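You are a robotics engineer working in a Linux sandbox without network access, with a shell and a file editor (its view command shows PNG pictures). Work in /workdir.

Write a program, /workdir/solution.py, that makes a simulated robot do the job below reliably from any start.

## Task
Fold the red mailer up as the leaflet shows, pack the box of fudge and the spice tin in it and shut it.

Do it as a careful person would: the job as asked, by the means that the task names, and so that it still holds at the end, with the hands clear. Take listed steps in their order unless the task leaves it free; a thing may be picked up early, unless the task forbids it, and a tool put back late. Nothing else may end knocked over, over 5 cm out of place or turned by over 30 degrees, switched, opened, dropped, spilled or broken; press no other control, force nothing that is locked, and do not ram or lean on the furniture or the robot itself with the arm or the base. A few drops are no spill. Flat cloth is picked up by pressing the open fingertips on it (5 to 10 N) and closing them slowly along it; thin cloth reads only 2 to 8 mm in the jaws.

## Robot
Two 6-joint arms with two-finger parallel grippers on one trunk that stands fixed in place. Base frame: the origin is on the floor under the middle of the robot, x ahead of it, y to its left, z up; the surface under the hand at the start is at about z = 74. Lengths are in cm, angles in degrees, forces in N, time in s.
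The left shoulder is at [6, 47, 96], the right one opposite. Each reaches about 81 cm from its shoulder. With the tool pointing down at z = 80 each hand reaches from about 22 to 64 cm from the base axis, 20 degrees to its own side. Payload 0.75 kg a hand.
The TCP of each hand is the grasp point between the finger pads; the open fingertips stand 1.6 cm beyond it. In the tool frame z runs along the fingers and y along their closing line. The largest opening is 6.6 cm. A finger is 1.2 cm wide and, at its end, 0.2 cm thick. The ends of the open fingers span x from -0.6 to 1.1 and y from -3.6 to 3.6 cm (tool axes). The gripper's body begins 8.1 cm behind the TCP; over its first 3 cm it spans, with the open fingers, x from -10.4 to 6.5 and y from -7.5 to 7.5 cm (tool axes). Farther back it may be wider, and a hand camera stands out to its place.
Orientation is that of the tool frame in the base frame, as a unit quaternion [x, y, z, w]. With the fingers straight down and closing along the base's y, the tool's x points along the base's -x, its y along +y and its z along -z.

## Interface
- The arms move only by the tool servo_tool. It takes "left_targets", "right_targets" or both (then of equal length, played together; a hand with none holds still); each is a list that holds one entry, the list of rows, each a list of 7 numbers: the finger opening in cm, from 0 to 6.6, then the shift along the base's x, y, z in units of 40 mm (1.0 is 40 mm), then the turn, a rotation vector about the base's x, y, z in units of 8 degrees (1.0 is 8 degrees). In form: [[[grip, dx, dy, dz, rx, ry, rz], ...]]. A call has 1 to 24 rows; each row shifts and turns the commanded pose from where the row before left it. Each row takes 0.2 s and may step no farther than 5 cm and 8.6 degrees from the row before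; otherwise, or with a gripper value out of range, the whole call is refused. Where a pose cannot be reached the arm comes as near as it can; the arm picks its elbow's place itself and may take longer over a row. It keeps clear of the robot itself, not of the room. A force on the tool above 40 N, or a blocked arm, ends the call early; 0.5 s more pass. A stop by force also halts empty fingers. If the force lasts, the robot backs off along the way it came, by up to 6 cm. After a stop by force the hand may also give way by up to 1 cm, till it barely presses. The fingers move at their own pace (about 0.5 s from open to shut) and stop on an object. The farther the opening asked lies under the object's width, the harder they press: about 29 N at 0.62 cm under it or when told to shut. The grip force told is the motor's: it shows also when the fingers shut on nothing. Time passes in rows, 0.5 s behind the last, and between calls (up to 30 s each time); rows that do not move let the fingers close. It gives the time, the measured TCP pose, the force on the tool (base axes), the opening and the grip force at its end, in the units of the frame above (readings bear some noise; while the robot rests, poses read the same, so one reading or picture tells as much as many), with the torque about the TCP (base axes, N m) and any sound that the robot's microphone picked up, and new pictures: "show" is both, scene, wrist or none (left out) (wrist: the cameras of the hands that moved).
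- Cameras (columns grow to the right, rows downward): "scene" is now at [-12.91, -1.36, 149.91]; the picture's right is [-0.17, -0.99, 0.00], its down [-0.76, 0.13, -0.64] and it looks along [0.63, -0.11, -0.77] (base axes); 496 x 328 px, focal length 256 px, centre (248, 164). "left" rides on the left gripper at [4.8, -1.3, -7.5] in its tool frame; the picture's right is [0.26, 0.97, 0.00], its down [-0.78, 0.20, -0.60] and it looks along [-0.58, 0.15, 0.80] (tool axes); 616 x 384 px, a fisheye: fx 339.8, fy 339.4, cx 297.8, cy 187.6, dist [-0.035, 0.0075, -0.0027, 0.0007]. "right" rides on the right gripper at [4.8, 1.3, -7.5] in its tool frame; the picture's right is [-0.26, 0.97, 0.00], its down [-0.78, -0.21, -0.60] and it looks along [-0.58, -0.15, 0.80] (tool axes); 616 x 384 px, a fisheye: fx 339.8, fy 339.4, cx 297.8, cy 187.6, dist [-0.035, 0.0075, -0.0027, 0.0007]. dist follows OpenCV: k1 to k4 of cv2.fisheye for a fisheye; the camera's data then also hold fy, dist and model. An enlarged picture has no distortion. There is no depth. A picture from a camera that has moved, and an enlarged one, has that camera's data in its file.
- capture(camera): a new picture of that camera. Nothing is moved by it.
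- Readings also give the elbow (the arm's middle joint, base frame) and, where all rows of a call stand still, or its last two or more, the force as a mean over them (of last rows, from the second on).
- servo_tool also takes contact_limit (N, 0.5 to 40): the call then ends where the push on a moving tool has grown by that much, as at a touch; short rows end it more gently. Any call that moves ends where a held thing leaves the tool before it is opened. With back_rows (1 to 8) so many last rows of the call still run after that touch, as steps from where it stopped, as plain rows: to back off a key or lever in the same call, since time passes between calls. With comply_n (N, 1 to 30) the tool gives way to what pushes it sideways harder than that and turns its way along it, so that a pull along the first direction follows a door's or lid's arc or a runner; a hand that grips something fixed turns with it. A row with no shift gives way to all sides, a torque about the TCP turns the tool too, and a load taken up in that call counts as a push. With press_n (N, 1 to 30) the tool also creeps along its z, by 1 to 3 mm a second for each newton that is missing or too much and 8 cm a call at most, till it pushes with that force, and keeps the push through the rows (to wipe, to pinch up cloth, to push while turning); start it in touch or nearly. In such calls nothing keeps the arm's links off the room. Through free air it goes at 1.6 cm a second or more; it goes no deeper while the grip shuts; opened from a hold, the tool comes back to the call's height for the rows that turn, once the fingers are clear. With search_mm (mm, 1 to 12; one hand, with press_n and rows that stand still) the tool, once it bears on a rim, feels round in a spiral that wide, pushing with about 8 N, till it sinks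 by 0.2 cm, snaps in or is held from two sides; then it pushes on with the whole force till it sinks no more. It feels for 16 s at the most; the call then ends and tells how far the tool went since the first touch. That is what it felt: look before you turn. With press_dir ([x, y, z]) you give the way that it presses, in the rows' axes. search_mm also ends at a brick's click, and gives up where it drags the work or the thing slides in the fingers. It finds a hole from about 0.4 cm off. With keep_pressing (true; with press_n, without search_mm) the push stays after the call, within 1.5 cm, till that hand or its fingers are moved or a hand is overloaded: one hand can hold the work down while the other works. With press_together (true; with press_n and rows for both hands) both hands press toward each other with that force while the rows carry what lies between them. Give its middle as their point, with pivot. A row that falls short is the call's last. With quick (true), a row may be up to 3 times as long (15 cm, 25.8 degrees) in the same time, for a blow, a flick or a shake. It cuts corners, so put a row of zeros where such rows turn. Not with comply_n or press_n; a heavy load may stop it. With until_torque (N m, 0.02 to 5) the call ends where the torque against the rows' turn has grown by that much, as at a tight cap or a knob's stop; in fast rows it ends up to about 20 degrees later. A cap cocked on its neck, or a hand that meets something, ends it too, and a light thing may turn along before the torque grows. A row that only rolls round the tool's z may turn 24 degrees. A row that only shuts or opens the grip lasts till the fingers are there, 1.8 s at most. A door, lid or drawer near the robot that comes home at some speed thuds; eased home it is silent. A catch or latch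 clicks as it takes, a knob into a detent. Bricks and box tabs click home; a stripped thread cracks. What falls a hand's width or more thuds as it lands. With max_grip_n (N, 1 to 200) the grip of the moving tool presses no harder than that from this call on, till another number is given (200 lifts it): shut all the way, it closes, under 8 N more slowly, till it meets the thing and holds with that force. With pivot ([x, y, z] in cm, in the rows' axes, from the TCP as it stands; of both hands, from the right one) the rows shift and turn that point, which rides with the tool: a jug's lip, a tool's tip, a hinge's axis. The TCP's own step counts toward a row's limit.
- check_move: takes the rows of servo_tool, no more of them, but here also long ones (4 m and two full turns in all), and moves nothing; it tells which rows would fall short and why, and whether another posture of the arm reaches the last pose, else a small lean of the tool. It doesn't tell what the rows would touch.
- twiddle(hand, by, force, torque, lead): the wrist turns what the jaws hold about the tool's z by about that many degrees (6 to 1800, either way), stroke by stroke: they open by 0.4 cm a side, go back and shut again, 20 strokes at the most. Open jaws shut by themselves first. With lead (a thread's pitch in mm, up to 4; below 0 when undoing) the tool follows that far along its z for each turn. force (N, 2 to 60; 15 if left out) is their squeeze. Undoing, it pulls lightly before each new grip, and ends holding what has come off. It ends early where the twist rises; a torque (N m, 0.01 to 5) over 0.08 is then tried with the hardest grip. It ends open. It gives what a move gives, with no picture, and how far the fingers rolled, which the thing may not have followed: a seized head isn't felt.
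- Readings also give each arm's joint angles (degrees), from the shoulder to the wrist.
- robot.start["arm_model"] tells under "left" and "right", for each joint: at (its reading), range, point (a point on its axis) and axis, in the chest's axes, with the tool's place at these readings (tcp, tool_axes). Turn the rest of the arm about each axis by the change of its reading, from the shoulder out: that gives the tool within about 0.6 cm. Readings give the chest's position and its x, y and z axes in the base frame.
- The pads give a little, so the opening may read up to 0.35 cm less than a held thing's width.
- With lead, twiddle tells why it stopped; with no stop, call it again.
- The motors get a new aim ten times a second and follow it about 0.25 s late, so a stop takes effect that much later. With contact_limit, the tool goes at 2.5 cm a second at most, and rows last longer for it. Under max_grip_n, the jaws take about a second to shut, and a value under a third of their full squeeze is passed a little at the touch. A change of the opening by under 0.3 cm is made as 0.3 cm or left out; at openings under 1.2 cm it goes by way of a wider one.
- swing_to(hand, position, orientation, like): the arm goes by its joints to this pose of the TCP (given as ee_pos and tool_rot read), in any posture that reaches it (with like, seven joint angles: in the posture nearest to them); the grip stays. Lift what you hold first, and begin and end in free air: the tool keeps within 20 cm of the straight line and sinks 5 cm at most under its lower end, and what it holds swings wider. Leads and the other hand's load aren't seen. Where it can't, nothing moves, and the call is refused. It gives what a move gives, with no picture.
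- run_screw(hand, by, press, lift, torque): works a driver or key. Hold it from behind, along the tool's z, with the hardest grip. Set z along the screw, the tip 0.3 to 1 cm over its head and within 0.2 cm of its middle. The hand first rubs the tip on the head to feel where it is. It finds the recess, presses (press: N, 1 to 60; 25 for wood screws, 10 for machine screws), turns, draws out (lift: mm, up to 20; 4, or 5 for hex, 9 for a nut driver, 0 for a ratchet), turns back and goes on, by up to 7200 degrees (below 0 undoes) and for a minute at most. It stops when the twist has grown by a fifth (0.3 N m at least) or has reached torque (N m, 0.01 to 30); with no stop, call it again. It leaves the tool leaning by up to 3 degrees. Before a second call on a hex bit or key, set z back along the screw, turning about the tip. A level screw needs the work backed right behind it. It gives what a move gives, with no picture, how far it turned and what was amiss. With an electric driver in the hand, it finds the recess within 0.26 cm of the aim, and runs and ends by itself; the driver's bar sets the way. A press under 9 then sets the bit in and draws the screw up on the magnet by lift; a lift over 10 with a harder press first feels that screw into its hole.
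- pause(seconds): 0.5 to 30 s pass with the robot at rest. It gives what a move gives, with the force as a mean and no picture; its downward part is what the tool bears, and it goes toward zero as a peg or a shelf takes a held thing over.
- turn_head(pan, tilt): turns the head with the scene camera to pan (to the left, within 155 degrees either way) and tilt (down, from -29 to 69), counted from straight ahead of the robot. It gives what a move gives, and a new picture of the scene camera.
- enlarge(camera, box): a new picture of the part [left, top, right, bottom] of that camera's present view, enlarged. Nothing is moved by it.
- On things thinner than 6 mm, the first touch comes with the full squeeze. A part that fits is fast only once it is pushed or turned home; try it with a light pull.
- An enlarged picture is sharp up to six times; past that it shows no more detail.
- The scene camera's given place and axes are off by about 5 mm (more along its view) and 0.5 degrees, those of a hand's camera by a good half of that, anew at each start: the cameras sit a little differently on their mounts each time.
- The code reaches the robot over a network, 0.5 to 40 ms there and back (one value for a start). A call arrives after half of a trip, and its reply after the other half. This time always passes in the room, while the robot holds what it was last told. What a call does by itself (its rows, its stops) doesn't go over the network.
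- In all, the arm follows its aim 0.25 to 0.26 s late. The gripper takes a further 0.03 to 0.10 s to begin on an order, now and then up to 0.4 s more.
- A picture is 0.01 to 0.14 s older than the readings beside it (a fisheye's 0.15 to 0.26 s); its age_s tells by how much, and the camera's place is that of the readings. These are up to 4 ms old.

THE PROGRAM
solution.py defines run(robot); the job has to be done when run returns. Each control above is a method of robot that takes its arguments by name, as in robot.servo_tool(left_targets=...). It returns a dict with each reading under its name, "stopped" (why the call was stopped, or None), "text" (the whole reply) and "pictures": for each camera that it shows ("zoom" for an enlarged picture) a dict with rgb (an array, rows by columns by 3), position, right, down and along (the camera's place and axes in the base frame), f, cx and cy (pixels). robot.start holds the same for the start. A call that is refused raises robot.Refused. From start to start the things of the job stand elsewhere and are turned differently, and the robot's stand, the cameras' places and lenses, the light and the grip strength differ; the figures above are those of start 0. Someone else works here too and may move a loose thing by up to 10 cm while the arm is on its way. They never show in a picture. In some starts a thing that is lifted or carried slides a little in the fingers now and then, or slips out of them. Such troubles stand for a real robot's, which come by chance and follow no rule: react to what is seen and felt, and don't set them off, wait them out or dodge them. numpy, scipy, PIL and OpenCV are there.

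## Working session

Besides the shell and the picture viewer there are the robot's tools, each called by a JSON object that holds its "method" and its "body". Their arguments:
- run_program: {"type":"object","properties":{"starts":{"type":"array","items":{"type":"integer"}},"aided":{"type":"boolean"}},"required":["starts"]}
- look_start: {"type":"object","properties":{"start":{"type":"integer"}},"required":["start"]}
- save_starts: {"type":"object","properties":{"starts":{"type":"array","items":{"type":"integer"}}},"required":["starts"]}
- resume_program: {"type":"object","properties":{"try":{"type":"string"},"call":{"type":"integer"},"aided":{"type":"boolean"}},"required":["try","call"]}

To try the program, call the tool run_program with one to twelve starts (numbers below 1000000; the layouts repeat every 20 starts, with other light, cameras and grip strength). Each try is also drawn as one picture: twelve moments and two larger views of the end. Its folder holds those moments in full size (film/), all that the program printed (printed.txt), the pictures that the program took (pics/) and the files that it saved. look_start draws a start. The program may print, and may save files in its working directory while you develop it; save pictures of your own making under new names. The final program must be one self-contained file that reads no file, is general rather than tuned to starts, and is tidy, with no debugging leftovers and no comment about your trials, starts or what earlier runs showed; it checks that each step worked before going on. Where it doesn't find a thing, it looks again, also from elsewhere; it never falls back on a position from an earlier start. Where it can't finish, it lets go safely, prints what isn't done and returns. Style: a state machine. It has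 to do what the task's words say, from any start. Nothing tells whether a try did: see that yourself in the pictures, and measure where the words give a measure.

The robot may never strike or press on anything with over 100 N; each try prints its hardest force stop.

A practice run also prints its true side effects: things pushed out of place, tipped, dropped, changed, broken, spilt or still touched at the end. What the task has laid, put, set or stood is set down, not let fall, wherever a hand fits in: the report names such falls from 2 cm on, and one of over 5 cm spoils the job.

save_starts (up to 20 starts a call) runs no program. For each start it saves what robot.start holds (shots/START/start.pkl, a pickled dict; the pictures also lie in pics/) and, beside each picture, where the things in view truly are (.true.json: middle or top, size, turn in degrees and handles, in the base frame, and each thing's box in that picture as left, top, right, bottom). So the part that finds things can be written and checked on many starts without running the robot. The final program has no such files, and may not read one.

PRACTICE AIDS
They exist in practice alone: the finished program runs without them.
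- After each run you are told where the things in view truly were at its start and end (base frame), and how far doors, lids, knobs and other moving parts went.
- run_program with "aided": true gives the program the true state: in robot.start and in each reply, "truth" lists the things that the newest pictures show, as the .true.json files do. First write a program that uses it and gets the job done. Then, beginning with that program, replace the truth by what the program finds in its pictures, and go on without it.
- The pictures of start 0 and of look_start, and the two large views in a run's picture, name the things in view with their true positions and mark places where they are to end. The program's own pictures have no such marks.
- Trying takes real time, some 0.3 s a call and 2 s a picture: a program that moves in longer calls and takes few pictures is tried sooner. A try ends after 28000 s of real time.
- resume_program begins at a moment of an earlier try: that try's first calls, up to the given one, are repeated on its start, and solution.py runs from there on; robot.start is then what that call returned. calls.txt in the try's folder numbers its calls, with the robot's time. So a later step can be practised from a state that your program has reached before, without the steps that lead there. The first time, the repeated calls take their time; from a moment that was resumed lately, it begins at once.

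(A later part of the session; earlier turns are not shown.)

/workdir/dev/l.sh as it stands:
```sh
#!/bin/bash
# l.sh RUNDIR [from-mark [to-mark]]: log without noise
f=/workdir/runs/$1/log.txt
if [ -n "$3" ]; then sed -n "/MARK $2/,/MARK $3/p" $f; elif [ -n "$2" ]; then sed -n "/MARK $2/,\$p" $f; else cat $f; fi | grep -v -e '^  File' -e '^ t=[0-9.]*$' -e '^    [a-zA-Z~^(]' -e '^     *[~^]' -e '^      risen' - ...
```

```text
truly, parts that move: red mailer back wall turns from 90 (shut) to 0 (open) degrees: -0 at the start, -0 to 90.4 on the way, 89.4 at the end; red mailer lid turns from 90 (shut) to 0 (open) degrees: -0 at the start, -0 to 0.2 on the way, 0.2 at the end; red mailer left back ear turns from 90 (shut) to 0 (open) degrees: 0 at the start, 0 to 172 on the way, 89.5 at the end; red mailer left lid wing turns from 90 (shut) to 0 (open) degrees: 0 at the start, 0 to 0.2 on the way, 0.2 at the end; red mailer right front ear turns from 90 (shut) to 0 (open) degrees: -0 at the start, -25.2 to 172 on the way, 89.5 at the end; red mailer right back ear turns from 90 (shut) to 0 (open) degrees: 0 at the start, 0 to 167.2 on the way, 89.5 at the end; red mailer right inner wall turns from 90 (shut) to 0 (open) degrees: 0 at the start, 0 to 107.1 on the way, 98.5 at the end; red mailer right lid wing turns from 90 (shut) to 0 (open) degrees: 0 at the start, 0 to 0.2 on the way, 0.2 at the end

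start 42: the program ran to its end; ended at 950 s after 573 calls; force stops 0; side effects: gift spice was dropped, not set down; spice tin was let fall 6 cm into its place; picture: runs/047_start42/film.png
truly, at the start (base frame, cm): red mailer middle [42.0, 14.8, 74.1], turned -66.0 degrees; box of fudge middle [36.7, -13.6, 74.9], turned 39.0 degrees; red mailer inside top [42.4, 14.9, 74.3], turned -66.0 degrees; spice tin middle [66.1, -13.9, 74.9], turned 101.0 degrees; red mailer front wall middle [34.2, 11.2, 74.1], turned to 0.0 degrees (shut 90.0, open 0.0); red mailer left front ear middle [29.8, 21.2, 74.1], turned to -0.0 degrees (shut 90.0, open 0.0); red mailer left outer wall middle [37.0, 25.8, 74.1], turned to -0.0 degrees (shut 90.0, open 0.0); red mailer right front ear middle [38.8, 1.4, 74.1], turned to -0.0 degrees (shut 90.0, open 0.0); red mailer left wall top middle [35.6, 29.1, 74.1], turned to 0.0 degrees (shut 90.0, open 0.0); red mailer left inner wall middle [34.1, 32.3, 74.1], turned to 0.0 degrees (shut 90.0, open 0.0); red mailer back wall middle [49.9, 18.4, 74.1], turned to -0.0 degrees (shut 90.0, open 0.0); red mailer right outer wall middle [47.0, 3.8, 74.1], turned to -0.0 degrees (shut 90.0, open 0.0); red mailer right inner wall middle [50.0, -2.7, 74.1], turned to 0.0 degrees (shut 90.0, open 0.0); red mailer left back ear middle [45.3, 28.2, 74.1], turned to 0.0 degrees (shut 90.0, open 0.0); red mailer right wall top middle [48.5, 0.5, 74.1], turned to 0.0 degrees (shut 90.0, open 0.0); red mailer right back ear middle [54.3, 8.4, 74.1], turned to 0.0 degrees (shut 90.0, open 0.0)
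truly, at the end (base frame, cm): red mailer middle [27.9, 11.5, 74.1], turned -132.0 degrees; box of fudge middle [30.1, 13.7, 75.2], turned 140.0 degrees; red mailer inside top [28.2, 11.2, 74.3], turned -132.0 degrees; spice tin middle [34.1, -1.8, 74.9], turned 155.0 degrees; red mailer left lid wing middle [38.4, 15.7, 85.9], turned to 0.4 degrees (shut 90.0, open 0.0); red mailer left wall top middle [33.6, 17.9, 80.7], turned to 81.5 degrees (shut 90.0, open 0.0); red mailer left outer wall middle [33.8, 18.1, 77.4], turned to 89.6 degrees (shut 90.0, open 0.0); red mailer left inner wall middle [33.3, 17.6, 77.6], turned to 97.8 degrees (shut 90.0, open 0.0); red mailer tuck flap middle [31.5, 8.3, 94.0], turned to -0.0 degrees (shut 90.0, open 0.0); red mailer right lid wing middle [25.0, 0.6, 85.9], turned to 0.8 degrees (shut 90.0, open 0.0); red mailer front wall middle [23.9, 15.1, 77.4], turned to 89.5 degrees (shut 90.0, open 0.0); red mailer lid middle [31.7, 8.1, 85.9], turned to 1.0 degrees (shut 90.0, open 0.0); red mailer back wall middle [31.9, 8.0, 77.4], turned to 91.0 degrees (shut 90.0, open 0.0); red mailer right back ear middle [24.5, 3.2, 77.2], turned to 89.5 degrees (shut 90.0, open 0.0); red mailer right wall top middle [22.2, 5.2, 80.7], turned to 81.4 degrees (shut 90.0, open 0.0); red mailer right inner wall middle [22.5, 5.4, 77.6], turned to 97.9 degrees (shut 90.0, open 0.0)
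truly, parts that move: red mailer front wall turns from 90 (shut) to 0 (open) degrees: 0 at the start, 0 to 142.2 on the way, 89.5 at the end; red mailer left front ear turns from 90 (shut) to 0 (open) degrees: -0 at the start, -15 to 172 on the way, 89.5 at the end; red mailer left outer wall turns from 90 (shut) to 0 (open) degrees: -0 at the start, -0 to 90.4 on the way, 89.6 at the end; red mailer right front ear turns from 90 (shut) to 0 (open) degrees: -0 at the start, -15 to 172 on the way, 89.5 at the end; red mailer left wall top turns from 90 (shut) to 0 (open) degrees: 0 at the start, -1 to 96.2 on the way, 81.5 at the end; red mailer left inner wall turns from 90 (shut) to 0 (open) degrees: 0 at the start, 0 to 109.1 on the way, 97.8 at the end; red mailer back wall turns from 90 (shut) to 0 (open) degrees: -0 at the start, -0 to 91.2 on the way, 91 at the end; red mailer right outer wall turns from 90 (shut) to 0 (open) degrees: -0 at the start, -0 to 90.4 on the way, 89.6 at the end

start 44: the program ran to its end; ended at 89 s after 57 calls; force stops 0; side effects: box of fudge was let fall 3 cm into its place; picture: runs/047_start44/film.png
truly, at the start (base frame, cm): red mailer middle [24.3, 5.7, 74.1], turned -100.0 degrees; box of fudge middle [46.7, -13.1, 74.9], turned 52.0 degrees; red mailer inside top [24.6, 5.6, 74.3], turned -100.0 degrees; spice tin middle [35.0, -18.5, 74.9], turned -111.0 degrees; red mailer right lid wing middle [39.4, -7.3, 74.1], turned to 0.0 degrees (shut 90.0, open 0.0); red mailer left back ear middle [34.5, 14.9, 74.1], turned to 0.0 degrees (shut 90.0, open 0.0); red mailer right back ear middle [30.7, -6.5, 74.1], turned to 0.0 degrees (shut 90.0, open 0.0); red mailer left outer wall middle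 [26.4, 17.6, 74.1], turned to -0.0 degrees (shut 90.0, open 0.0); red mailer back wall middle [32.8, 4.1, 74.1], turned to -0.0 degrees (shut 90.0, open 0.0); red mailer left lid wing middle [42.9, 12.6, 74.1], turned to 0.0 degrees (shut 90.0, open 0.0); red mailer left wall top middle [27.0, 21.1, 74.1], turned to 0.0 degrees (shut 90.0, open 0.0); red mailer right inner wall middle [20.9, -13.2, 74.1], turned to 0.0 degrees (shut 90.0, open 0.0); red mailer left inner wall middle [27.6, 24.6, 74.1], turned to 0.0 degrees (shut 90.0, open 0.0); red mailer lid middle [41.1, 2.6, 74.1], turned to -0.0 degrees (shut 90.0, open 0.0); red mailer right wall top middle [21.5, -9.8, 74.1], turned to 0.0 degrees (shut 90.0, open 0.0); red mailer right outer wall middle [22.1, -6.2, 74.1], turned to -0.0 degrees (shut 90.0, open 0.0)
truly, at the end (base frame, cm): red mailer middle [24.3, 5.7, 74.1], turned -100.0 degrees; box of fudge middle [49.9, -19.5, 74.9], turned 61.0 degrees; red mailer inside top [24.6, 5.6, 74.3], turned -100.0 degrees; spice tin middle [29.7, -22.8, 74.9], turned -111.0 degrees; red mailer left inner wall middle [27.6, 24.6, 74.1], turned to 0.0 degrees (shut 90.0, open 0.0); red mailer left wall top middle [27.0, 21.1, 74.1], turned to 0.0 degrees (shut 90.0, open 0.0); red mailer right inner wall middle [20.9, -13.2, 74.1], turned to 0.0 degrees (shut 90.0, open 0.0); red mailer left outer wall middle [26.4, 17.6, 74.1], turned to -0.0 degrees (shut 90.0, open 0.0); red mailer right wall top middle [21.5, -9.8, 74.1], turned to 0.0 degrees (shut 90.0, open 0.0); red mailer right back ear middle [30.7, -6.5, 74.1], turned to 0.0 degrees (shut 90.0, open 0.0); red mailer left back ear middle [34.5, 14.9, 74.1], turned to 0.0 degrees (shut 90.0,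 open 0.0); red mailer right lid wing middle [39.4, -7.3, 74.1], turned to 0.0 degrees (shut 90.0, open 0.0); red mailer right outer wall middle [22.1, -6.2, 74.1], turned to -0.0 degrees (shut 90.0, open 0.0); red mailer left front ear middle [17.8, 17.9, 74.1], turned to -0.0 degrees (shut 90.0, open 0.0); red mailer left lid wing middle [42.9, 12.6, 74.1], turned to 0.0 degrees (shut 90.0, open 0.0); red mailer right front ear middle [14.0, -3.5, 74.1], turned to -0.0 degrees (shut 90.0, open 0.0)
truly, parts that move: red mailer right lid wing turns from 90 (shut) to 0 (open) degrees: 0 at the start, 0 to 0 on the way, 0 at the end; red mailer left back ear turns from 90 (shut) to 0 (open) degrees: 0 at the start, 0 to 0 on the way, 0 at the end; red mailer right back ear turns from 90 (shut) to 0 (open) degrees: 0 at the start, 0 to 0 on the way, 0 at the end; red mailer left outer wall turns from 90 (shut) to 0 (open) degrees: -0 at the start, -0 to -0 on the way, -0 at the end; red mailer back wall turns from 90 (shut) to 0 (open) degrees: -0 at the start, -0 to -0 on the way, -0 at the end; red mailer left lid wing turns from 90 (shut) to 0 (open) degrees: 0 at the start, 0 to 0 on the way, 0 at the end; red mailer left wall top turns from 90 (shut) to 0 (open) degrees: 0 at the start, 0 to 0 on the way, 0 at the end; red mailer right inner wall turns from 90 (shut) to 0 (open) degrees: 0 at the start, 0 to 0 on the way, 0 at the end

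start 46: the program ran to its end; ended at 801 s after 487 calls; force stops 1, the hardest at 40 N; side effects: none; picture: runs/047_start46/film.png
truly, at the start (base frame, cm): red mailer middle [23.8, 14.0, 74.1], turned -87.0 degrees; box of fudge middle [40.4, -4.7, 74.9], turned 109.0 degrees; red mailer inside top [24.2, 14.0, 74.3], turned -87.0 degrees; spice tin middle [52.3, -6.3, 74.9], turned -115.0 degrees; red mailer left lid wing middle [40.4, 24.9, 74.1], turned to 0.0 degrees (shut 90.0, open 0.0); red mailer left back ear middle [31.7, 25.3, 74.1], turned to 0.0 degrees (shut 90.0, open 0.0); red mailer back wall middle [32.4, 14.4, 74.1], turned to -0.0 degrees (shut 90.0, open 0.0); red mailer lid middle [40.9, 14.8, 74.1], turned to -0.0 degrees (shut 90.0, open 0.0); red mailer tuck flap middle [49.0, 15.2, 74.1], turned to -0.0 degrees (shut 90.0, open 0.0); red mailer left outer wall middle [23.2, 26.1, 74.1], turned to -0.0 degrees (shut 90.0, open 0.0); red mailer left wall top middle [23.0, 29.6, 74.1], turned to 0.0 degrees (shut 90.0, open 0.0); red mailer right lid wing middle [41.4, 4.7, 74.1], turned to 0.0 degrees (shut 90.0, open 0.0); red mailer right back ear middle [32.8, 3.5, 74.1], turned to 0.0 degrees (shut 90.0, open 0.0); red mailer left inner wall middle [22.8, 33.2, 74.1], turned to 0.0 degrees (shut 90.0, open 0.0); red mailer right inner wall middle [24.7, -5.2, 74.1], turned to 0.0 degrees (shut 90.0, open 0.0); red mailer left front ear middle [14.7, 24.4, 74.1], turned to -0.0 degrees (shut 90.0, open 0.0)
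truly, at the end (base frame, cm): red mailer middle [34.0, 3.9, 74.1], turned -86.0 degrees; box of fudge middle [33.8, 6.5, 75.2], turned 175.0 degrees; red mailer inside top [34.4, 3.9, 74.3], turned -86.0 degrees; spice tin middle [29.0, 41.9, 74.9], turned -131.0 degrees; red mailer left wall top middle [33.2, 17.4, 79.1], turned to 31.6 degrees (shut 90.0, open 0.0); red mailer left inner wall middle [33.3, 15.0, 81.5], turned to 61.9 degrees (shut 90.0, open 0.0); red mailer right inner wall middle [35.3, -15.3, 74.2], turned to 0.0 degrees (shut 90.0, open 0.0); red mailer right wall top middle [35.1, -11.7, 74.2], turned to 0.0 degrees (shut 90.0, open 0.0); red mailer right front ear middle [30.3, -4.8, 77.9], turned to 89.7 degrees (shut 90.0, open 0.0); red mailer right outer wall middle [34.8, -8.2, 74.1], turned to -0.0 degrees (shut 90.0, open 0.0); red mailer left outer wall middle [33.3, 15.0, 76.5], turned to 45.6 degrees (shut 90.0, open 0.0); red mailer right back ear middle [40.5, -4.1, 78.0], turned to 92.2 degrees (shut 90.0, open 0.0); red mailer left lid wing middle [47.1, 14.9, 82.4], turned to 0.3 degrees (shut 90.0, open 0.0); red mailer left front ear middle [29.2, 12.1, 77.9], turned to 89.7 degrees (shut 90.0, open 0.0); red mailer right lid wing middle [48.4, -5.3, 82.4], turned to 0.3 degrees (shut 90.0, open 0.0); red mailer left back ear middle [39.4, 12.6, 78.0], turned to 95.1 degrees (shut 90.0, open 0.0)
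truly, parts that move: red mailer left lid wing turns from 90 (shut) to 0 (open) degrees: 0 at the start, 0 to 0.3 on the way, 0.3 at the end; red mailer left back ear turns from 90 (shut) to 0 (open) degrees: 0 at the start, 0 to 165.4 on the way, 95.1 at the end; red mailer back wall turns from 90 (shut) to 0 (open) degrees: -0 at the start, -0 to 91.1 on the way, 44.6 at the end; red mailer lid turns from 90 (shut) to 0 (open) degrees: -0 at the start, -1.8 to 0.3 on the way, 0.3 at the end; red mailer tuck flap turns from 90 (shut) to 0 (open) degrees: -0 at the start, -0 to -0 on the way, 0 at the end; red mailer left outer wall turns from 90 (shut) to 0 (open) degrees: -0 at the start, -0 to 90.7 on the way, 45.6 at the end; red mailer left wall top turns from 90 (shut) to 0 (open) degrees: 0 at the start, -0.4 to 59.6 on the way, 31.6 at the end; red mailer right lid wing turns from 90 (shut) to 0 (open) degrees: 0 at the start, 0 to 0.3 on the way, 0.3 at the end

start 47: the program ran to its end; ended at 698 s after 443 calls; force stops 0; side effects: none; picture: runs/047_start47/film.png
truly, at the start (base frame, cm): red mailer middle [35.7, 18.1, 74.1], turned -80.0 degrees; box of fudge middle [60.3, -8.1, 74.9], turned -101.0 degrees; red mailer inside top [36.1, 18.2, 74.3], turned -80.0 degrees; spice tin middle [40.7, -13.2, 74.9], turned -173.0 degrees; red mailer left back ear middle [42.2, 30.3, 74.1], turned to 0.0 degrees (shut 90.0, open 0.0); red mailer left outer wall middle [33.6, 30.0, 74.1], turned to -0.0 degrees (shut 90.0, open 0.0); red mailer back wall middle [44.3, 19.6, 74.1], turned to -0.0 degrees (shut 90.0, open 0.0); red mailer left wall top middle [33.0, 33.6, 74.1], turned to 0.0 degrees (shut 90.0, open 0.0);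 red mailer left lid wing middle [50.9, 31.0, 74.1], turned to 0.0 degrees (shut 90.0, open 0.0); red mailer left inner wall middle [32.4, 37.0, 74.1], turned to 0.0 degrees (shut 90.0, open 0.0); red mailer lid middle [52.6, 21.1, 74.1], turned to -0.0 degrees (shut 90.0, open 0.0); red mailer left front ear middle [25.5, 27.3, 74.1], turned to -0.0 degrees (shut 90.0, open 0.0); red mailer front wall middle [27.2, 16.6, 74.1], turned to 0.0 degrees (shut 90.0, open 0.0); red mailer right back ear middle [46.0, 8.9, 74.1], turned to 0.0 degrees (shut 90.0, open 0.0); red mailer tuck flap middle [60.6, 22.5, 74.1], turned to -0.0 degrees (shut 90.0, open 0.0); red mailer right lid wing middle [54.4, 11.1, 74.1], turned to 0.0 degrees (shut 90.0, open 0.0)
truly, at the end (base frame, cm): red mailer middle [35.8, -0.9, 77.8], turned -60.0 degrees; box of fudge middle [45.4, 41.2, 74.9], turned 21.0 degrees; red mailer inside top [36.2, -0.7, 77.7], turned -60.0 degrees; spice tin middle [52.2, -16.7, 74.9], turned -109.0 degrees; red mailer right front ear middle [39.8, -8.4, 82.7], turned to 90.0 degrees (shut 90.0, open 0.0); red mailer left inner wall middle [33.4, 14.9, 83.9], turned to 13.5 degrees (shut 90.0, open 0.0); red mailer front wall middle [34.0, -2.0, 84.2], turned to 82.0 degrees (shut 90.0, open 0.0); red mailer right wall top middle [43.6, -14.6, 77.9], turned to -0.0 degrees (shut 90.0, open 0.0); red mailer right outer wall middle [41.8, -11.5, 77.9], turned to 0.1 degrees (shut 90.0, open 0.0); red mailer right inner wall middle [45.3, -17.7, 77.9], turned to 0.0 degrees (shut 90.0, open 0.0); red mailer left wall top middle [32.3, 12.4, 81.6], turned to 1.4 degrees (shut 90.0, open 0.0); red mailer left outer wall middle [31.9, 9.4, 79.6], turned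 to 49.0 degrees (shut 90.0, open 0.0); red mailer left front ear middle [31.4, 6.4, 82.7], turned to 89.9 degrees (shut 90.0, open 0.0); red mailer right back ear middle [46.1, -4.8, 76.6], turned to 91.7 degrees (shut 90.0, open 0.0); red mailer left back ear middle [37.9, 9.8, 76.5], turned to 92.3 degrees (shut 90.0, open 0.0); red mailer left lid wing middle [44.5, 15.6, 74.2], turned to 0.5 degrees (shut 90.0, open 0.0)
truly, parts that move: red mailer left back ear turns from 90 (shut) to 0 (open) degrees: 0 at the start, 0 to 165.2 on the way, 92.3 at the end; red mailer left outer wall turns from 90 (shut) to 0 (open) degrees: -0 at the start, -0 to 90.5 on the way, 49 at the end; red mailer back wall turns from 90 (shut) to 0 (open) degrees: -0 at the start, -0 to 90.3 on the way, 43.1 at the end; red mailer left wall top turns from 90 (shut) to 0 (open) degrees: 0 at the start, -1.5 to 14.1 on the way, 1.4 at the end; red mailer left lid wing turns from 90 (shut) to 0 (open) degrees: 0 at the start, -0.1 to 0.5 on the way, 0.5 at the end; red mailer left inner wall turns from 90 (shut) to 0 (open) degrees: 0 at the start, 0 to 32.1 on the way, 13.5 at the end; red mailer lid turns from 90 (shut) to 0 (open) degrees: -0 at the start, -0 to 0.3 on the way, 0.1 at the end; red mailer left front ear turns from 90 (shut) to 0 (open) degrees: -0 at the start, -22.8 to 172 on the way, 89.9 at the end

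start 49: the program ran to its end; ended at 97 s after 58 calls; force stops 0; side effects: none; picture: runs/047_start49/film.png
truly, at the start (base frame, cm): red mailer middle [35.1, 18.1, 74.1], turned -123.0 degrees; box of fudge middle [41.1, -9.7, 74.9], turned 100.0 degrees; red mailer inside top [35.4, 17.9, 74.3], turned -123.0 degrees; spice tin middle [53.4, -7.6, 74.9], turned -18.0 degrees; red mailer left inner wall middle [45.6, 34.2, 74.1], turned to 0.0 degrees (shut 90.0, open 0.0); red mailer left wall top middle [43.6, 31.2, 74.1], turned to 0.0 degrees (shut 90.0, open 0.0); red mailer left outer wall middle [41.7, 28.2, 74.1], turned to -0.0 degrees (shut 90.0, open 0.0); red mailer left front ear middle [33.9, 31.9, 74.1], turned to -0.0 degrees (shut 90.0, open 0.0); red mailer left back ear middle [48.1, 22.6, 74.1], turned to 0.0 degrees (shut 90.0, open 0.0); red mailer right inner wall middle [24.5, 2.0, 74.1], turned to 0.0 degrees (shut 90.0, open 0.0); red mailer front wall middle [27.8, 22.8, 74.1], turned to 0.0 degrees (shut 90.0, open 0.0); red mailer left lid wing middle [54.9, 17.2, 74.1], turned to 0.0 degrees (shut 90.0, open 0.0); red mailer right wall top middle [26.5, 5.0, 74.1], turned to 0.0 degrees (shut 90.0, open 0.0); red mailer back wall middle [42.3, 13.4, 74.1], turned to -0.0 degrees (shut 90.0, open 0.0); red mailer right back ear middle [36.2, 4.3, 74.1], turned to 0.0 degrees (shut 90.0, open 0.0); red mailer right outer wall middle [28.4, 8.0, 74.1], turned to -0.0 degrees (shut 90.0, open 0.0)
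truly, at the end (base frame, cm): red mailer middle [34.9, 18.4, 74.2], turned -123.0 degrees; box of fudge middle [48.5, 0.0, 75.2], turned 111.0 degrees; red mailer inside top [35.2, 18.1, 74.3], turned -123.0 degrees; spice tin middle [53.7, -7.6, 74.9], turned -20.0 degrees; red mailer left front ear middle [33.7, 32.1, 74.2], turned to 0.0 degrees (shut 90.0, open 0.0); red mailer front wall middle [27.7, 23.0, 74.2], turned to 0.0 degrees (shut 90.0, open 0.0); red mailer left outer wall middle [41.5, 28.5, 74.2], turned to -0.0 degrees (shut 90.0, open 0.0); red mailer left wall top middle [43.4, 31.5, 74.2], turned to 0.0 degrees (shut 90.0, open 0.0); red mailer left inner wall middle [45.3, 34.5, 74.2], turned to 0.0 degrees (shut 90.0, open 0.0); red mailer left back ear middle [47.9, 22.8, 74.2], turned to 0.0 degrees (shut 90.0, open 0.0); red mailer right front ear middle [21.8, 13.9, 74.2], turned to 0.0 degrees (shut 90.0, open 0.0); red mailer back wall middle [42.1, 13.6, 74.2], turned to -0.0 degrees (shut 90.0, open 0.0); red mailer right outer wall middle [28.3, 8.2, 74.2], turned to 0.0 degrees (shut 90.0, open 0.0); red mailer right inner wall middle [24.4, 2.2, 74.2], turned to 0.0 degrees (shut 90.0, open 0.0); red mailer right lid wing middle [43.8, 0.5, 74.1], turned to 0.0 degrees (shut 90.0, open 0.0); red mailer right back ear middle [36.1, 4.6, 74.2], turned to 0.0 degrees (shut 90.0, open 0.0)
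truly, parts that move: red mailer left inner wall turns from 90 (shut) to 0 (open) degrees: 0 at the start, 0 to 0 on the way, 0 at the end; red mailer left wall top turns from 90 (shut) to 0 (open) degrees: 0 at the start, 0 to 0 on the way, 0 at the end; red mailer left outer wall turns from 90 (shut) to 0 (open) degrees: -0 at the start, -0 to -0 on the way, -0 at the end; red mailer left front ear turns from 90 (shut) to 0 (open) degrees: -0 at the start, -0 to -0 on the way, 0 at the end; red mailer left back ear turns from 90 (shut) to 0 (open) degrees: 0 at the start, 0 to 0 on the way, 0 at the end; red mailer right inner wall turns from 90 (shut) to 0 (open) degrees: 0 at the start, 0 to 0 on the way, 0 at the end; red mailer front wall turns from 90 (shut) to 0 (open) degrees: 0 at the start, 0 to 0 on the way, 0 at the end; red mailer left lid wing turns from 90 (shut) to 0 (open) degrees: 0 at the start, 0 to 0 on the way, 0 at the end

start 51: the program ran to its end; ended at 858 s after 538 calls; force stops 0; side effects: none; picture: runs/047_start51/film.png
truly, at the start (base frame, cm): red mailer middle [42.8, 9.5, 74.1], turned -170.0 degrees; box of fudge middle [45.7, -31.1, 74.9], turned -58.0 degrees; red mailer inside top [42.8, 9.1, 74.3], turned -170.0 degrees; spice tin middle [49.4, -21.6, 74.9], turned 179.0 degrees; red mailer right front ear middle [30.6, 16.0, 74.1], turned to -0.0 degrees (shut 90.0, open 0.0); red mailer right outer wall middle [30.9, 7.4, 74.1], turned to -0.0 degrees (shut 90.0, open 0.0); red mailer right wall top middle [27.3, 6.7, 74.1], turned to 0.0 degrees (shut 90.0, open 0.0); red mailer front wall middle [41.3, 18.0, 74.1], turned to 0.0 degrees (shut 90.0, open 0.0); red mailer right inner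 wall middle [23.9, 6.1, 74.1], turned to 0.0 degrees (shut 90.0, open 0.0); red mailer right lid wing middle [35.8, -9.2, 74.1], turned to 0.0 degrees (shut 90.0, open 0.0); red mailer right back ear middle [33.6, -0.8, 74.1], turned to 0.0 degrees (shut 90.0, open 0.0); red mailer back wall middle [44.3, 1.0, 74.1], turned to -0.0 degrees (shut 90.0, open 0.0); red mailer left front ear middle [52.0, 19.8, 74.1], turned to -0.0 degrees (shut 90.0, open 0.0); red mailer lid middle [45.8, -7.4, 74.1], turned to -0.0 degrees (shut 90.0, open 0.0); red mailer left outer wall middle [54.7, 11.6, 74.1], turned to -0.0 degrees (shut 90.0, open 0.0); red mailer tuck flap middle [47.2, -15.4, 74.1], turned to -0.0 degrees (shut 90.0, open 0.0)
truly, at the end (base frame, cm): red mailer middle [38.2, 2.2, 79.5], turned -87.0 degrees; box of fudge middle [45.7, -31.1, 74.9], turned -58.0 degrees; red mailer inside top [38.4, 2.2, 79.2], turned -87.0 degrees; spice tin middle [51.8, -41.1, 74.9], turned -54.0 degrees; red mailer right inner wall middle [40.2, -16.8, 79.6], turned to 13.9 degrees (shut 90.0, open 0.0); red mailer right wall top middle [39.2, -13.4, 79.6], turned to -0.5 degrees (shut 90.0, open 0.0); red mailer right outer wall middle [39.0, -9.9, 79.6], turned to 1.0 degrees (shut 90.0, open 0.0); red mailer right front ear middle [41.8, -6.1, 82.7], turned to 89.1 degrees (shut 90.0, open 0.0); red mailer left front ear middle [40.9, 10.9, 82.7], turned to 89.5 degrees (shut 90.0, open 0.0); red mailer right back ear middle [41.9, -6.1, 76.5], turned to 89.5 degrees (shut 90.0, open 0.0); red mailer left outer wall middle [41.0, 11.2, 79.6], turned to 89.6 degrees (shut 90.0, open 0.0); red mailer front wall middle [41.4, 2.4, 85.1], turned to 88.1 degrees (shut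 90.0, open 0.0); red mailer left inner wall middle [41.2, 10.5, 79.6], turned to 95.9 degrees (shut 90.0, open 0.0); red mailer left wall top middle [44.3, 11.1, 79.7], turned to 83.4 degrees (shut 90.0, open 0.0); red mailer left back ear middle [41.0, 10.9, 76.5], turned to 89.5 degrees (shut 90.0, open 0.0); red mailer right lid wing middle [50.6, -7.2, 74.2], turned to 0.3 degrees (shut 90.0, open 0.0)
truly, parts that move: red mailer right front ear turns from 90 (shut) to 0 (open) degrees: -0 at the start, -13.8 to 172 on the way, 89.1 at the end; red mailer right outer wall turns from 90 (shut) to 0 (open) degrees: -0 at the start, -1.3 to 5.6 on the way, 1 at the end; red mailer right wall top turns from 90 (shut) to 0 (open) degrees: 0 at the start, -0.5 to 14.6 on the way, -0.5 at the end; red mailer front wall turns from 90 (shut) to 0 (open) degrees: 0 at the start, 0 to 141.6 on the way, 88.1 at the end; red mailer right inner wall turns from 90 (shut) to 0 (open) degrees: 0 at the start, 0 to 39.1 on the way, 13.9 at the end; red mailer right lid wing turns from 90 (shut) to 0 (open) degrees: 0 at the start, 0 to 0.4 on the way, 0.3 at the end; red mailer right back ear turns from 90 (shut) to 0 (open) degrees: 0 at the start, 0 to 161.3 on the way, 89.5 at the end; red mailer back wall turns from 90 (shut) to 0 (open) degrees: -0 at the start, -0 to 90.7 on the way, 89.1 at the end

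start 52: the program ran to its end; ended at 1062 s after 613 calls; force stops 1, the hardest at 40 N; side effects: none; picture: runs/047_start52/film.png
truly, at the start (base frame, cm): red mailer middle [41.3, 19.8, 74.1], turned -156.0 degrees; box of fudge middle [25.4, -4.3, 74.9], turned -11.0 degrees; red mailer inside top [41.5, 19.5, 74.3], turned -156.0 degrees; spice tin middle [43.0, -20.5, 74.9], turned -81.0 degrees; red mailer right lid wing middle [39.2, 0.1, 74.1], turned to 0.0 degrees (shut 90.0, open 0.0); red mailer right back ear middle [34.9, 7.6, 74.1], turned to 0.0 degrees (shut 90.0, open 0.0); red mailer tuck flap middle [51.8, -3.2, 74.1], turned to -0.0 degrees (shut 90.0, open 0.0); red mailer lid middle [48.4, 4.2, 74.1], turned to -0.0 degrees (shut 90.0, open 0.0); red mailer front wall middle [37.8, 27.7, 74.1], turned to 0.0 degrees (shut 90.0, open 0.0); red mailer right front ear middle [27.9, 23.1, 74.1], turned to -0.0 degrees (shut 90.0, open 0.0); red mailer back wall middle [44.9, 11.9, 74.1], turned to -0.0 degrees (shut 90.0, open 0.0); red mailer right inner wall middle [23.8, 11.9, 74.1], turned to 0.0 degrees (shut 90.0, open 0.0); red mailer right wall top middle [27.1, 13.4, 74.1], turned to 0.0 degrees (shut 90.0, open 0.0); red mailer right outer wall middle [30.3, 14.9, 74.1], turned to -0.0 degrees (shut 90.0, open 0.0); red mailer left front ear middle [47.7, 32.1, 74.1], turned to -0.0 degrees (shut 90.0, open 0.0); red mailer left outer wall middle [52.4, 24.8, 74.1], turned to -0.0 degrees (shut 90.0, open 0.0)
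truly, at the end (base frame, cm): red mailer middle [31.2, 4.8, 74.1], turned -109.0 degrees; box of fudge middle [32.7, 8.4, 75.2], turned 164.0 degrees; red mailer inside top [31.6, 4.7, 74.3], turned -109.0 degrees; spice tin middle [30.1, 2.2, 75.2], turned 177.0 degrees; red mailer right lid wing middle [32.7, -6.3, 85.9], turned to 8.1 degrees (shut 90.0, open 0.0); red mailer left lid wing middle [39.4, 12.7, 85.9], turned to 1.2 degrees (shut 90.0, open 0.0); red mailer right wall top middle [28.5, -3.3, 80.7], turned to 80.8 degrees (shut 90.0, open 0.0); red mailer left wall top middle [34.0, 12.9, 80.7], turned to 82.5 degrees (shut 90.0, open 0.0); red mailer right back ear middle [31.3, -4.2, 77.3], turned to 89.5 degrees (shut 90.0, open 0.0); red mailer tuck flap middle [36.0, 3.2, 94.0], turned to 0.0 degrees (shut 90.0, open 0.0); red mailer right outer wall middle [28.4, -3.6, 77.4], turned to 89.6 degrees (shut 90.0, open 0.0); red mailer left front ear middle [31.1, 13.9, 77.3], turned to 89.5 degrees (shut 90.0, open 0.0); red mailer right inner wall middle [28.6, -2.9, 77.6], turned to 98.5 degrees (shut 90.0, open 0.0); red mailer left outer wall middle [34.1, 13.2, 77.4], turned to 89.6 degrees (shut 90.0, open 0.0); red mailer left inner wall middle [33.9, 12.5, 77.5], turned to 96.8 degrees (shut 90.0, open 0.0); red mailer right front ear middle [25.6, -2.3, 77.3], turned to 89.5 degrees (shut 90.0, open 0.0)
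truly, parts that move: red mailer right lid wing turns from 90 (shut) to 0 (open) degrees: 0 at the start, 0 to 12.1 on the way, 8.1 at the end; red mailer right back ear turns from 90 (shut) to 0 (open) degrees: 0 at the start, 0 to 168.1 on the way, 89.5 at the end; red mailer tuck flap turns from 90 (shut) to 0 (open) degrees: -0 at the start, -0 to -0 on the way, 0 at the end; red mailer lid turns from 90 (shut) to 0 (open) degrees: -0 at the start, -1.2 to 1.9 on the way, 1.2 at the end; red mailer front wall turns from 90 (shut) to 0 (open) degrees: 0 at the start, 0 to 145.7 on the way, 89.5 at the end; red mailer right front ear turns from 90 (shut) to 0 (open) degrees: -0 at the start, -25.8 to 172 on the way, 89.5 at the end; red mailer back wall turns from 90 (shut) to 0 (open) degrees: -0 at the start, -0.4 to 90.3 on the way, 90.2 at the end; red mailer right inner wall turns from 90 (shut) to 0 (open) degrees: 0 at the start, 0 to 107.9 on the way, 98.5 at the end

start 54: the program ran to its end; ended at 1120 s after 639 calls; force stops 0; side effects: none; picture: runs/047_start54/film.png
truly, at the start (base frame, cm): red mailer middle [25.1, 3.9, 74.1], turned -88.0 degrees; box of fudge middle [39.0, -13.5, 74.9], turned -132.0 degrees; red mailer inside top [25.5, 3.9, 74.3], turned -88.0 degrees; spice tin middle [53.9, -14.8, 74.9], turned 173.0 degrees; red mailer back wall middle [33.7, 4.2, 74.1], turned to -0.0 degrees (shut 90.0, open 0.0); red mailer left back ear middle [33.1, 15.1, 74.1], turned to 0.0 degrees (shut 90.0, open 0.0); red mailer lid middle [42.2, 4.5, 74.1], turned to -0.0 degrees (shut 90.0, open 0.0); red mailer left lid wing middle [41.8, 14.6, 74.1], turned to 0.0 degrees (shut 90.0, open 0.0); red mailer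 left outer wall middle [24.6, 16.0, 74.1], turned to -0.0 degrees (shut 90.0, open 0.0); red mailer right back ear middle [34.0, -6.7, 74.1], turned to 0.0 degrees (shut 90.0, open 0.0); red mailer left wall top middle [24.5, 19.6, 74.1], turned to 0.0 degrees (shut 90.0, open 0.0); red mailer right lid wing middle [42.6, -5.6, 74.1], turned to 0.0 degrees (shut 90.0, open 0.0); red mailer tuck flap middle [50.3, 4.8, 74.1], turned to -0.0 degrees (shut 90.0, open 0.0); red mailer right inner wall middle [25.8, -15.3, 74.1], turned to 0.0 degrees (shut 90.0, open 0.0); red mailer right wall top middle [25.7, -11.8, 74.1], turned to 0.0 degrees (shut 90.0, open 0.0); red mailer right outer wall middle [25.5, -8.2, 74.1], turned to -0.0 degrees (shut 90.0, open 0.0)
truly, at the end (base frame, cm): red mailer middle [36.0, 2.5, 74.1], turned -94.0 degrees; box of fudge middle [36.5, 6.5, 75.2], turned 175.0 degrees; red mailer inside top [36.3, 2.5, 74.3], turned -94.0 degrees; red mailer right wall top middle [35.3, -6.0, 80.7], turned to 80.4 degrees (shut 90.0, open 0.0); red mailer right outer wall middle [35.3, -6.3, 77.4], turned to 89.6 degrees (shut 90.0, open 0.0); red mailer right front ear middle [32.3, -5.7, 77.3], turned to 89.5 degrees (shut 90.0, open 0.0); red mailer right inner wall middle [35.4, -5.6, 77.6], turned to 98.8 degrees (shut 90.0, open 0.0); red mailer right lid wing middle [35.6, -4.6, 78.1], turned to 103.2 degrees (shut 90.0, open 0.0); red mailer right back ear middle [38.3, -6.2, 77.2], turned to 89.5 degrees (shut 90.0, open 0.0); red mailer left wall top middle [36.6, 11.0, 80.7], turned to 81.2 degrees (shut 90.0, open 0.0); red mailer left outer wall middle [36.6, 11.4, 77.4], turned to 89.6 degrees (shut 90.0, open 0.0); red mailer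 left inner wall middle [36.5, 10.7, 77.6], turned to 98.1 degrees (shut 90.0, open 0.0); red mailer left lid wing middle [36.6, 10.1, 78.0], turned to 91.5 degrees (shut 90.0, open 0.0); red mailer lid middle [36.0, 2.5, 80.4], turned to 91.5 degrees (shut 90.0, open 0.0); red mailer front wall middle [30.5, 2.9, 77.4], turned to 89.3 degrees (shut 90.0, open 0.0); red mailer tuck flap middle [30.8, 2.9, 77.3], turned to 88.1 degrees (shut 90.0, open 0.0)
truly, parts that move: red mailer back wall turns from 90 (shut) to 0 (open) degrees: -0 at the start, -0 to 91.2 on the way, 91 at the end; red mailer left back ear turns from 90 (shut) to 0 (open) degrees: 0 at the start, 0 to 165.8 on the way, 89.5 at the end; red mailer lid turns from 90 (shut) to 0 (open) degrees: -0 at the start, -0.2 to 91.5 on the way, 91.5 at the end; red mailer left lid wing turns from 90 (shut) to 0 (open) degrees: 0 at the start, 0 to 172 on the way, 91.5 at the end; red mailer left outer wall turns from 90 (shut) to 0 (open) degrees: -0 at the start, -0 to 90.4 on the way, 89.6 at the end; red mailer right back ear turns from 90 (shut) to 0 (open) degrees: 0 at the start, 0 to 163.4 on the way, 89.5 at the end; red mailer left wall top turns from 90 (shut) to 0 (open) degrees: 0 at the start, -0.4 to 99.1 on the way, 81.2 at the end; red mailer right lid wing turns from 90 (shut) to 0 (open) degrees: 0 at the start, 0 to 172 on the way, 103.2 at the end

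start 57: the program ran to its end; ended at 1101 s after 632 calls; force stops 0; side effects: gift mailer lid is still touched; gift mailer right dust is still touched; picture: runs/047_start57/film.png
truly, at the start (base frame, cm): red mailer middle [38.2, 24.4, 74.1], turned -82.0 degrees; box of fudge middle [34.9, -10.8, 74.9], turned 18.0 degrees; red mailer inside top [38.6, 24.5, 74.3], turned -82.0 degrees; spice tin middle [47.6, -8.2, 74.9], turned -31.0 degrees; red mailer right inner wall middle [40.8, 5.4, 74.1], turned to 0.0 degrees (shut 90.0, open 0.0); red mailer left back ear middle [45.2, 36.4, 74.1], turned to 0.0 degrees (shut 90.0, open 0.0); red mailer right wall top middle [40.3, 8.9, 74.1], turned to 0.0 degrees (shut 90.0, open 0.0); red mailer left outer wall middle [36.6, 36.4, 74.1], turned to -0.0 degrees (shut 90.0, open 0.0); red mailer left wall top middle [36.1, 40.0, 74.1], turned to 0.0 degrees (shut 90.0, open 0.0); red mailer left inner wall middle [35.6, 43.5, 74.1], turned to 0.0 degrees (shut 90.0, open 0.0); red mailer right front ear middle [31.3, 12.5, 74.1], turned to -0.0 degrees (shut 90.0, open 0.0); red mailer left lid wing middle [53.9, 36.7, 74.1], turned to 0.0 degrees (shut 90.0, open 0.0); red mailer right outer wall middle [39.8, 12.4, 74.1], turned to -0.0 degrees (shut 90.0, open 0.0); red mailer back wall middle [46.8, 25.6, 74.1], turned to -0.0 degrees (shut 90.0, open 0.0); red mailer left front ear middle [28.3, 34.1, 74.1], turned to -0.0 degrees (shut 90.0, open 0.0); red mailer lid middle [55.2, 26.7, 74.1], turned to -0.0 degrees (shut 90.0, open 0.0)
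truly, at the end (base frame, cm): red mailer middle [34.4, 2.2, 74.1], turned -105.0 degrees; box of fudge middle [35.5, 6.3, 75.2], turned 163.0 degrees; red mailer inside top [34.8, 2.1, 74.3], turned -105.0 degrees; spice tin middle [33.5, 0.3, 75.2], turned 25.0 degrees; red mailer left lid wing middle [41.9, 10.7, 85.9], turned to 1.4 degrees (shut 90.0, open 0.0); red mailer right lid wing middle [36.0, -8.5, 85.9], turned to 19.1 degrees (shut 90.0, open 0.0); red mailer lid middle [39.4, 0.9, 85.9], turned to 1.9 degrees (shut 90.0, open 0.0); red mailer left wall top middle [36.6, 10.4, 80.7], turned to 82.2 degrees (shut 90.0, open 0.0); red mailer tuck flap middle [39.0, 1.0, 94.0], turned to 0.0 degrees (shut 90.0, open 0.0); red mailer right wall top middle [32.2, -6.0, 80.7], turned to 80.6 degrees (shut 90.0, open 0.0); red mailer left back ear middle [39.5, 9.7, 77.2], turned to 89.5 degrees (shut 90.0, open 0.0); red mailer right back ear middle [35.1, -6.8, 77.2], turned to 89.5 degrees (shut 90.0, open 0.0); red mailer left inner wall middle [36.5, 10.1, 77.5], turned to 97.1 degrees (shut 90.0, open 0.0); red mailer left outer wall middle [36.7, 10.8, 77.4], turned to 89.6 degrees (shut 90.0, open 0.0); red mailer back wall middle [39.6, 0.8, 77.4], turned to 90.4 degrees (shut 90.0, open 0.0); red mailer right inner wall middle [32.3, -5.7, 77.6], turned to 98.7 degrees (shut 90.0, open 0.0)
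truly, parts that move: red mailer right inner wall turns from 90 (shut) to 0 (open) degrees: 0 at the start, 0 to 98.9 on the way, 98.7 at the end; red mailer left back ear turns from 90 (shut) to 0 (open) degrees: 0 at the start, 0 to 166.3 on the way, 89.5 at the end; red mailer right wall top turns from 90 (shut) to 0 (open) degrees: 0 at the start, -1.2 to 98.4 on the way, 80.6 at the end; red mailer left outer wall turns from 90 (shut) to 0 (open) degrees: -0 at the start, -0 to 90.4 on the way, 89.6 at the end; red mailer left wall top turns from 90 (shut) to 0 (open) degrees: 0 at the start, -0.9 to 98 on the way, 82.2 at the end; red mailer left inner wall turns from 90 (shut) to 0 (open) degrees: 0 at the start, 0 to 109.6 on the way, 97.1 at the end; red mailer right front ear turns from 90 (shut) to 0 (open) degrees: -0 at the start, -22.3 to 172 on the way, 89.5 at the end; red mailer left lid wing turns from 90 (shut) to 0 (open) degrees: 0 at the start, 0 to 3.1 on the way, 1.4 at the end
```

```bash
cd /workdir; for s in 21 28 25 42 44 46 47 49 51 52 54 57; do echo "== $s"; grep -e ^Trouble -e "^   at " -e "^Not done" -e ^END -e Error runs/047_start$s/log.txt | sed -e "s/Trouble at '[^']*': /T: /" -e 's/ (the readings.*//' | cut -c1-150; done
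```

```text
== 21
T: could not bring the mailer into reach.
   at front_wall > bring
T: the lid did not stay down.
   at press_home
T: the lid did not stay down.
   at press_home
Not done: press the lid home, and all that follows.
END t 1310.0 calls 769 wall 2871
== 28
T: the spice tin is not where it was.
   at clear_table > shift > transfer > pick > sight_from
T: lost sight of the mailer.
   at pack_goods > pack > look > follow_mailer
T: did not find the box of fudge.
   at pack_goods > find_goods > search
Not done: pack the fudge and the tin, and all that follows.
END t 888.1 calls 530 wall 2108
== 25
T: the spice tin is not where it was.
   at pack_goods > pack > pick > sight_from
T: did not find the spice tin.
   at pack_goods > find_goods > search
Not done: pack the fudge and the tin, and all that follows.
END t 934.1 calls 576 wall 2220
== 42
T: lost sight of the mailer.
   at pack_goods > pack > look > follow_mailer
T: the box of fudge is out of reach.
   at pack_goods > shift > draw_near
Not done: pack the fudge and the tin, and all that follows.
END t 949.6 calls 573 wall 2209
== 44
T: the spice tin is not where it was.
   at clear_table > shift > transfer > pick > sight_from
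T: stopped in row 2 (right hand): the held thing left the tool; the commanded pose is now the measured one.
   at clear_table > shift > transfer > set_down > line > follow
Not done: set the goods aside, and all that follows.
END t 88.8 calls 57 wall 156
== 46
T: the front wall did not stay up.
   at front_wall
T: something is in the way of the left fingertips.
   at left_side > roll_side > touch
T: stopped in row 4 (left hand): the force on the tool passed its limit at 40 N
   at left_side > pinch_back_ears > come_down > follow
Not done: fold the back wall and the left wall, and all that follows.
END t 800.8 calls 487 wall 1967
== 47
T: the hands would meet.
   at left_side > raise_side > follow
Trouble while letting go: lost sight of the mailer.
T: found no way to slide the blank.
   at left_side > bring > slide > slide_ways
Trouble while letting go: lost sight of the mailer.
Not done: fold the back wall and the left wall, and all that follows.
END t 697.9 calls 443 wall 1580
== 49
T: stopped in row 7 (left hand): the held thing left the tool; the commanded pose is now the measured one.
   at clear_table > shift > transfer > follow
T: stopped in row 1 (left hand): the held thing left the tool; the commanded pose is now the measured one.
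   at clear_table > shift > transfer > follow
Not done: set the goods aside, and all that follows.
END t 96.7 calls 58 wall 169
== 51
T: the mailer is not where it was.
   at front_wall > pry > look
T: the hands would meet.
   at right_side > raise_side > follow
T: the hands would meet.
   at right_side > raise_side > follow
Trouble while letting go: lost sight of the mailer.
Not done: fold the right wall, and all that follows.
END t 858.4 calls 538 wall 2111
== 52
T: the right hand missed the wing.
   at shut_lid > fold_wing > check_pinch
T: the right hand missed the wing.
   at shut_lid > fold_wing > check_pinch
Not done: fold the wings and the flap in and shut the lid, and all that follows.
END t 1062.0 calls 613 wall 2449
== 54
END t 1120.0 calls 639 wall 2607
== 57
T: the right hand missed the wing.
   at shut_lid > fold_wing > check_pinch
T: the right hand missed the wing.
   at shut_lid > fold_wing > check_pinch
Trouble while letting go: found no free way for the left hand.
Not done: fold the wings and the flap in and shut the lid, and all that follows.
END t 1101.0 calls 632 wall 2467
```

```bash
cd /workdir; W=250 dev/l.sh 047_start21 pack_goods | grep -v -e "^   seen" -e "^   lead" -e "in hand" | head -48
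```

```text
#### MARK pack_goods t 1032.1 call 624 wall 2332 cpu 21 (35.2 8.2 -90.3)
on table t=1042.0 | l (35.63 45.27 0.17) F(1 1 4) g6.61 | r (30.74 -21.77 19.99) F(1 1 -0) g2.38 | inner R 99.0
gripped t=1046.7 | l (35.47 45.35 0.37) F(1 0 -0) g5.10 || dge=(35.8, 45.7, 75, -123, 0)
   look l 35.19 8.05 -90.2 moved 0.01 -0.13 0.0 n=[125, 28] (-0.10 0.28 -0.31) ERR -0.41 -0.45 -0.2 lid 0/0.1, back 88/89.5 || dge=(34.2, 11.8, 83.1, 0, 9)
set down t=1065.4 | l (35.98 11.55 0.61) F(-1 -0 6) g5.10 || dge=(36.2, 11.5, 75.5, 0, 7) || M=(36, 8.5, 74.1, -91, 0)
packed t=1070.6 | l (34.70 10.58 8.52) F(-0 1 -2) g5.89 | r (30.70 -21.79 20.11) F(-0 2 0) g2.38 || dge=(36.3, 11.5, 75.2, 0, 0) || M=(36, 8.3, 74.1, -91, 0)
   look  35.66 7.99 -91.0 moved 0.48 -0.06 -0.8 n=[167]  ERR -0.34 -0.31 -0.0 lid -3/0.1, back 90/?
   pale (0.65)
on table t=1096.2 | l (46.26 41.71 0.38) F(-4 -0 12) g6.61
gripped t=1100.5 | l (46.13 41.76 0.42) F(1 0 -0) g5.48 | r (30.70 -21.77 20.24) F(0 1 0) g2.38 || tin=(46.2, 41.5, 75, -48, 0)
   look l 35.63 7.94 -91.0 moved -0.04 -0.05 0.0 n=[131, 28] (0.16 0.24 -0.16) ERR -0.37 -0.36 -0.0 lid 0/0.1, back 89/89.5 || tin=(34.3, 4.6, 82.6, -101, 10)
set down t=1113.5 | l (36.40 4.85 1.27) F(1 -4 4) g5.48 || dge=(36.2, 11.3, 75.2, 0, 0) || tin=(36.4, 4.8, 75.7, -101, 9) || M=(36, 8, 74.1, -90, 0)
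packed t=1118.5 | l (35.17 6.55 8.51) F(3 -3 -2) g6.26 || dge=(36.1, 12.3, 75.2, -2, 0) || tin=(36.3, 5.3, 75.2, -101, 0) || M=(35.9, 8.1, 74.1, -90, 0)
   look  35.56 7.81 -90.2 moved -0.06 -0.13 0.8 n=[159]  ERR -0.34 -0.29 -0.2 lid -4/0.1, back 90/?
   pale (0.52)
#### MARK shut_lid t 1130.1 call 681 wall 2485 cpu 24 (35.6 7.8 -90.2)
lid held t=1142.1 | l (40.96 13.73 12.79) F(-1 1 -1) g0.17 || dge=(36.1, 12.2, 75.3, -3, 0) || tin=(36.3, 5.2, 75.3, -101, 0) || M=(35.9, 8.1, 74.2, -90, 0) | lid 0.7
   look  35.55 7.76 -90.3 moved -0.01 -0.05 -0.1 n=[155]  ERR -0.35 -0.34 -0.3 
wing pinched t=1157.7 | l (41.16 13.64 13.07) F(1 1 -2) g0.17 | r (40.69 2.83 12.76) F(4 1 -1) g0.58 || dge=(36.5, 12.2, 75.4, -3, 2) || tin=(36.5, 5.2, 75.4, -102, 2) || M=(36.3, 8.1, 74.3, -91, 2) | lid -0.6 | wing R 172.0
lid left t=1160.8 | l (41.04 23.37 12.79) F(3 -1 -2) g3.97 || dge=(36.5, 12.2, 75.4, -4, 1) || tin=(36.3, 5.3, 75.4, -103, 1) || M=(36.1, 8.1, 74.3, -92, 1)
   look  35.77 7.82 -92.3 moved 0.22 0.06 -2.0 n=[144]  ERR -0.33 -0.28 -0.3 
wing pinched t=1169.4 | l (41.11 12.46 12.84) F(3 -0 1) g0.67 | r (40.59 2.74 12.73) F(2 1 0) g0.58 || dge=(36.5, 12.2, 75.4, -5, 1) || tin=(36.3, 5.3, 75.4, -105, 1) || M=(36.1, 8, 74.3, -93, 1) | wing L 172.0
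lid left t=1172.9 | l (41.13 22.25 12.68) F(3 -1 -3) g5.02 || tin=(36.3, 5.3, 75.5, -105, 1) | wing L 91.6
   look  35.85 7.91 -92.9 moved 0.08 0.10 -0.7 n=[166]  ERR -0.25 -0.09 0.1 
flap t=1190.5 | l (39.92 6.88 16.36) F(1 1 7) g3.39 || dge=(36.6, 12.1, 75.4, -6, 2) || tin=(36.1, 5.2, 75.6, -107, 2) || M=(36.2, 7.9, 74.4, -93, 2) | flap 116.1 | lid 1.1
lid left t=1194.0 | l (39.77 6.87 16.10) F(-1 -0 5) g3.39 | r (39.78 -7.05 12.67) F(2 1 -2) g4.99 || dge=(36.9, 12.2, 75.2, -5, 0) || tin=(36.5, 5.2, 75.2, -106, 0) || M=(36.7, 8, 74.1, -92, 0) | flap 111.8 | lid 3.9 | wing R 103.5
   look  36.29 7.75 -93.1 moved 0.45 -0.16 -0.1 n=[195]  ERR -0.41 -0.25 -1.1 
wall top held t=1203.8 | l (39.72 6.97 15.85) F(-0 1 3) g3.39 | r (34.35 -0.39 6.82) F(-4 -8 16) g0.61 || dge=(37, 12.4, 75.2, -5, 0) || tin=(36.6, 5.4, 75.2, -106, 0) || M=(36.8, 8.2, 74.1, -93, 0) | back ear R 91.1 | flap 114.4 | lid 4.8 | outer R 
lowering t=1211.5 | l (34.52 7.36 10.94) F(-3 -1 0) g3.86 || dge=(37.1, 12.5, 75.2, -5, 0) || tin=(36.7, 5.5, 75.2, -106, 0) || M=(36.9, 8.3, 74.1, -93, 0) | back 91.2 | front ear R 90.8 | lid 49.6
lowering t=1217.1 | l (34.43 7.46 9.42) F(-3 2 0) g4.38 | r (34.42 -0.28 6.81) F(-4 -6 16) g0.58 | lid 59.9
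lowering t=1219.5 | l (34.50 7.32 8.05) F(-6 4 7) g5.25 | back 90.5 | flap 112.2 | lid 69.0
shutting t=1221.0 | l (33.44 7.20 8.60) F(1 3 2) g6.61 | flap 104.5 | lid 68.2
shutting t=1222.6 | l (32.73 7.21 8.07) F(2 6 9) g6.61 | back 91.2 | flap 97.6 | lid 81.0 | wing R 108.5
#### MARK press_home t 1237.6 call 732 wall 2740 cpu 25 (36.3 7.8 -93.1)
   look  36.58 8.03 -93.1 moved 0.29 0.27 -0.0 n=[150]  ERR -0.32 -0.27 -0.1  | front ear R 89.5 | outer R 89.6 | wing R 103.4
pressed t=1263.2 | l (33.43 7.92 8.17) F(-2 4 15) g0.00 | r (30.96 -22.02 19.95) F(1 1 0) g0.61 | back 89.1 | flap 95.1 | lid 83.4
   look  36.60 8.05 -93.1 moved 0.01 0.02 0.0 n=[184]  ERR -0.30 -0.25 -0.1  | flap 96.7 | lid 81.7
lid seen 82 0.86 t=1268.0 | l (30.99 31.39 19.87) F(3 -2 0) g0.00
Trouble at 'press the lid home': the lid did not stay down.
   at press_home
trouble t=1268.0
   look  36.60 8.05 -93.1 moved 0.00 0.01 0.0 n=[191]  ERR -0.30 -0.25 -0.1 lid 82/81.7
#### MARK press_home t 1274.5 call 751 wall 2806 cpu 26 (36.6 8.1 -93.1)
   look  36.60 8.05 -93.0 moved 0.00 -0.00 0.0 n=[186]  ERR -0.30 -0.25 -0.0 
pressed t=1300.7 | l (33.37 7.83 8.20) F(0 3 12) g0.00 | r (31.08 -21.42 19.72) F(-0 -0 -0) g2.20 | flap 95.1 | lid 83.3
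   look  36.57 8.06 -93.2 moved -0.03 0.01 -0.2 n=[172]  ERR -0.33 -0.24 -0.2  || dge=(37.1, 12.5, 75.2, -6, 0) || tin=(36.6, 5.5, 75.2, -106, 0) | flap 96.0 | lid 82.4
lid seen 82 0.86 t=1304.7 | l (31.09 31.52 19.71) F(3 -2 0) g0.00
Trouble at 'press the lid home': the lid did not stay down.
```

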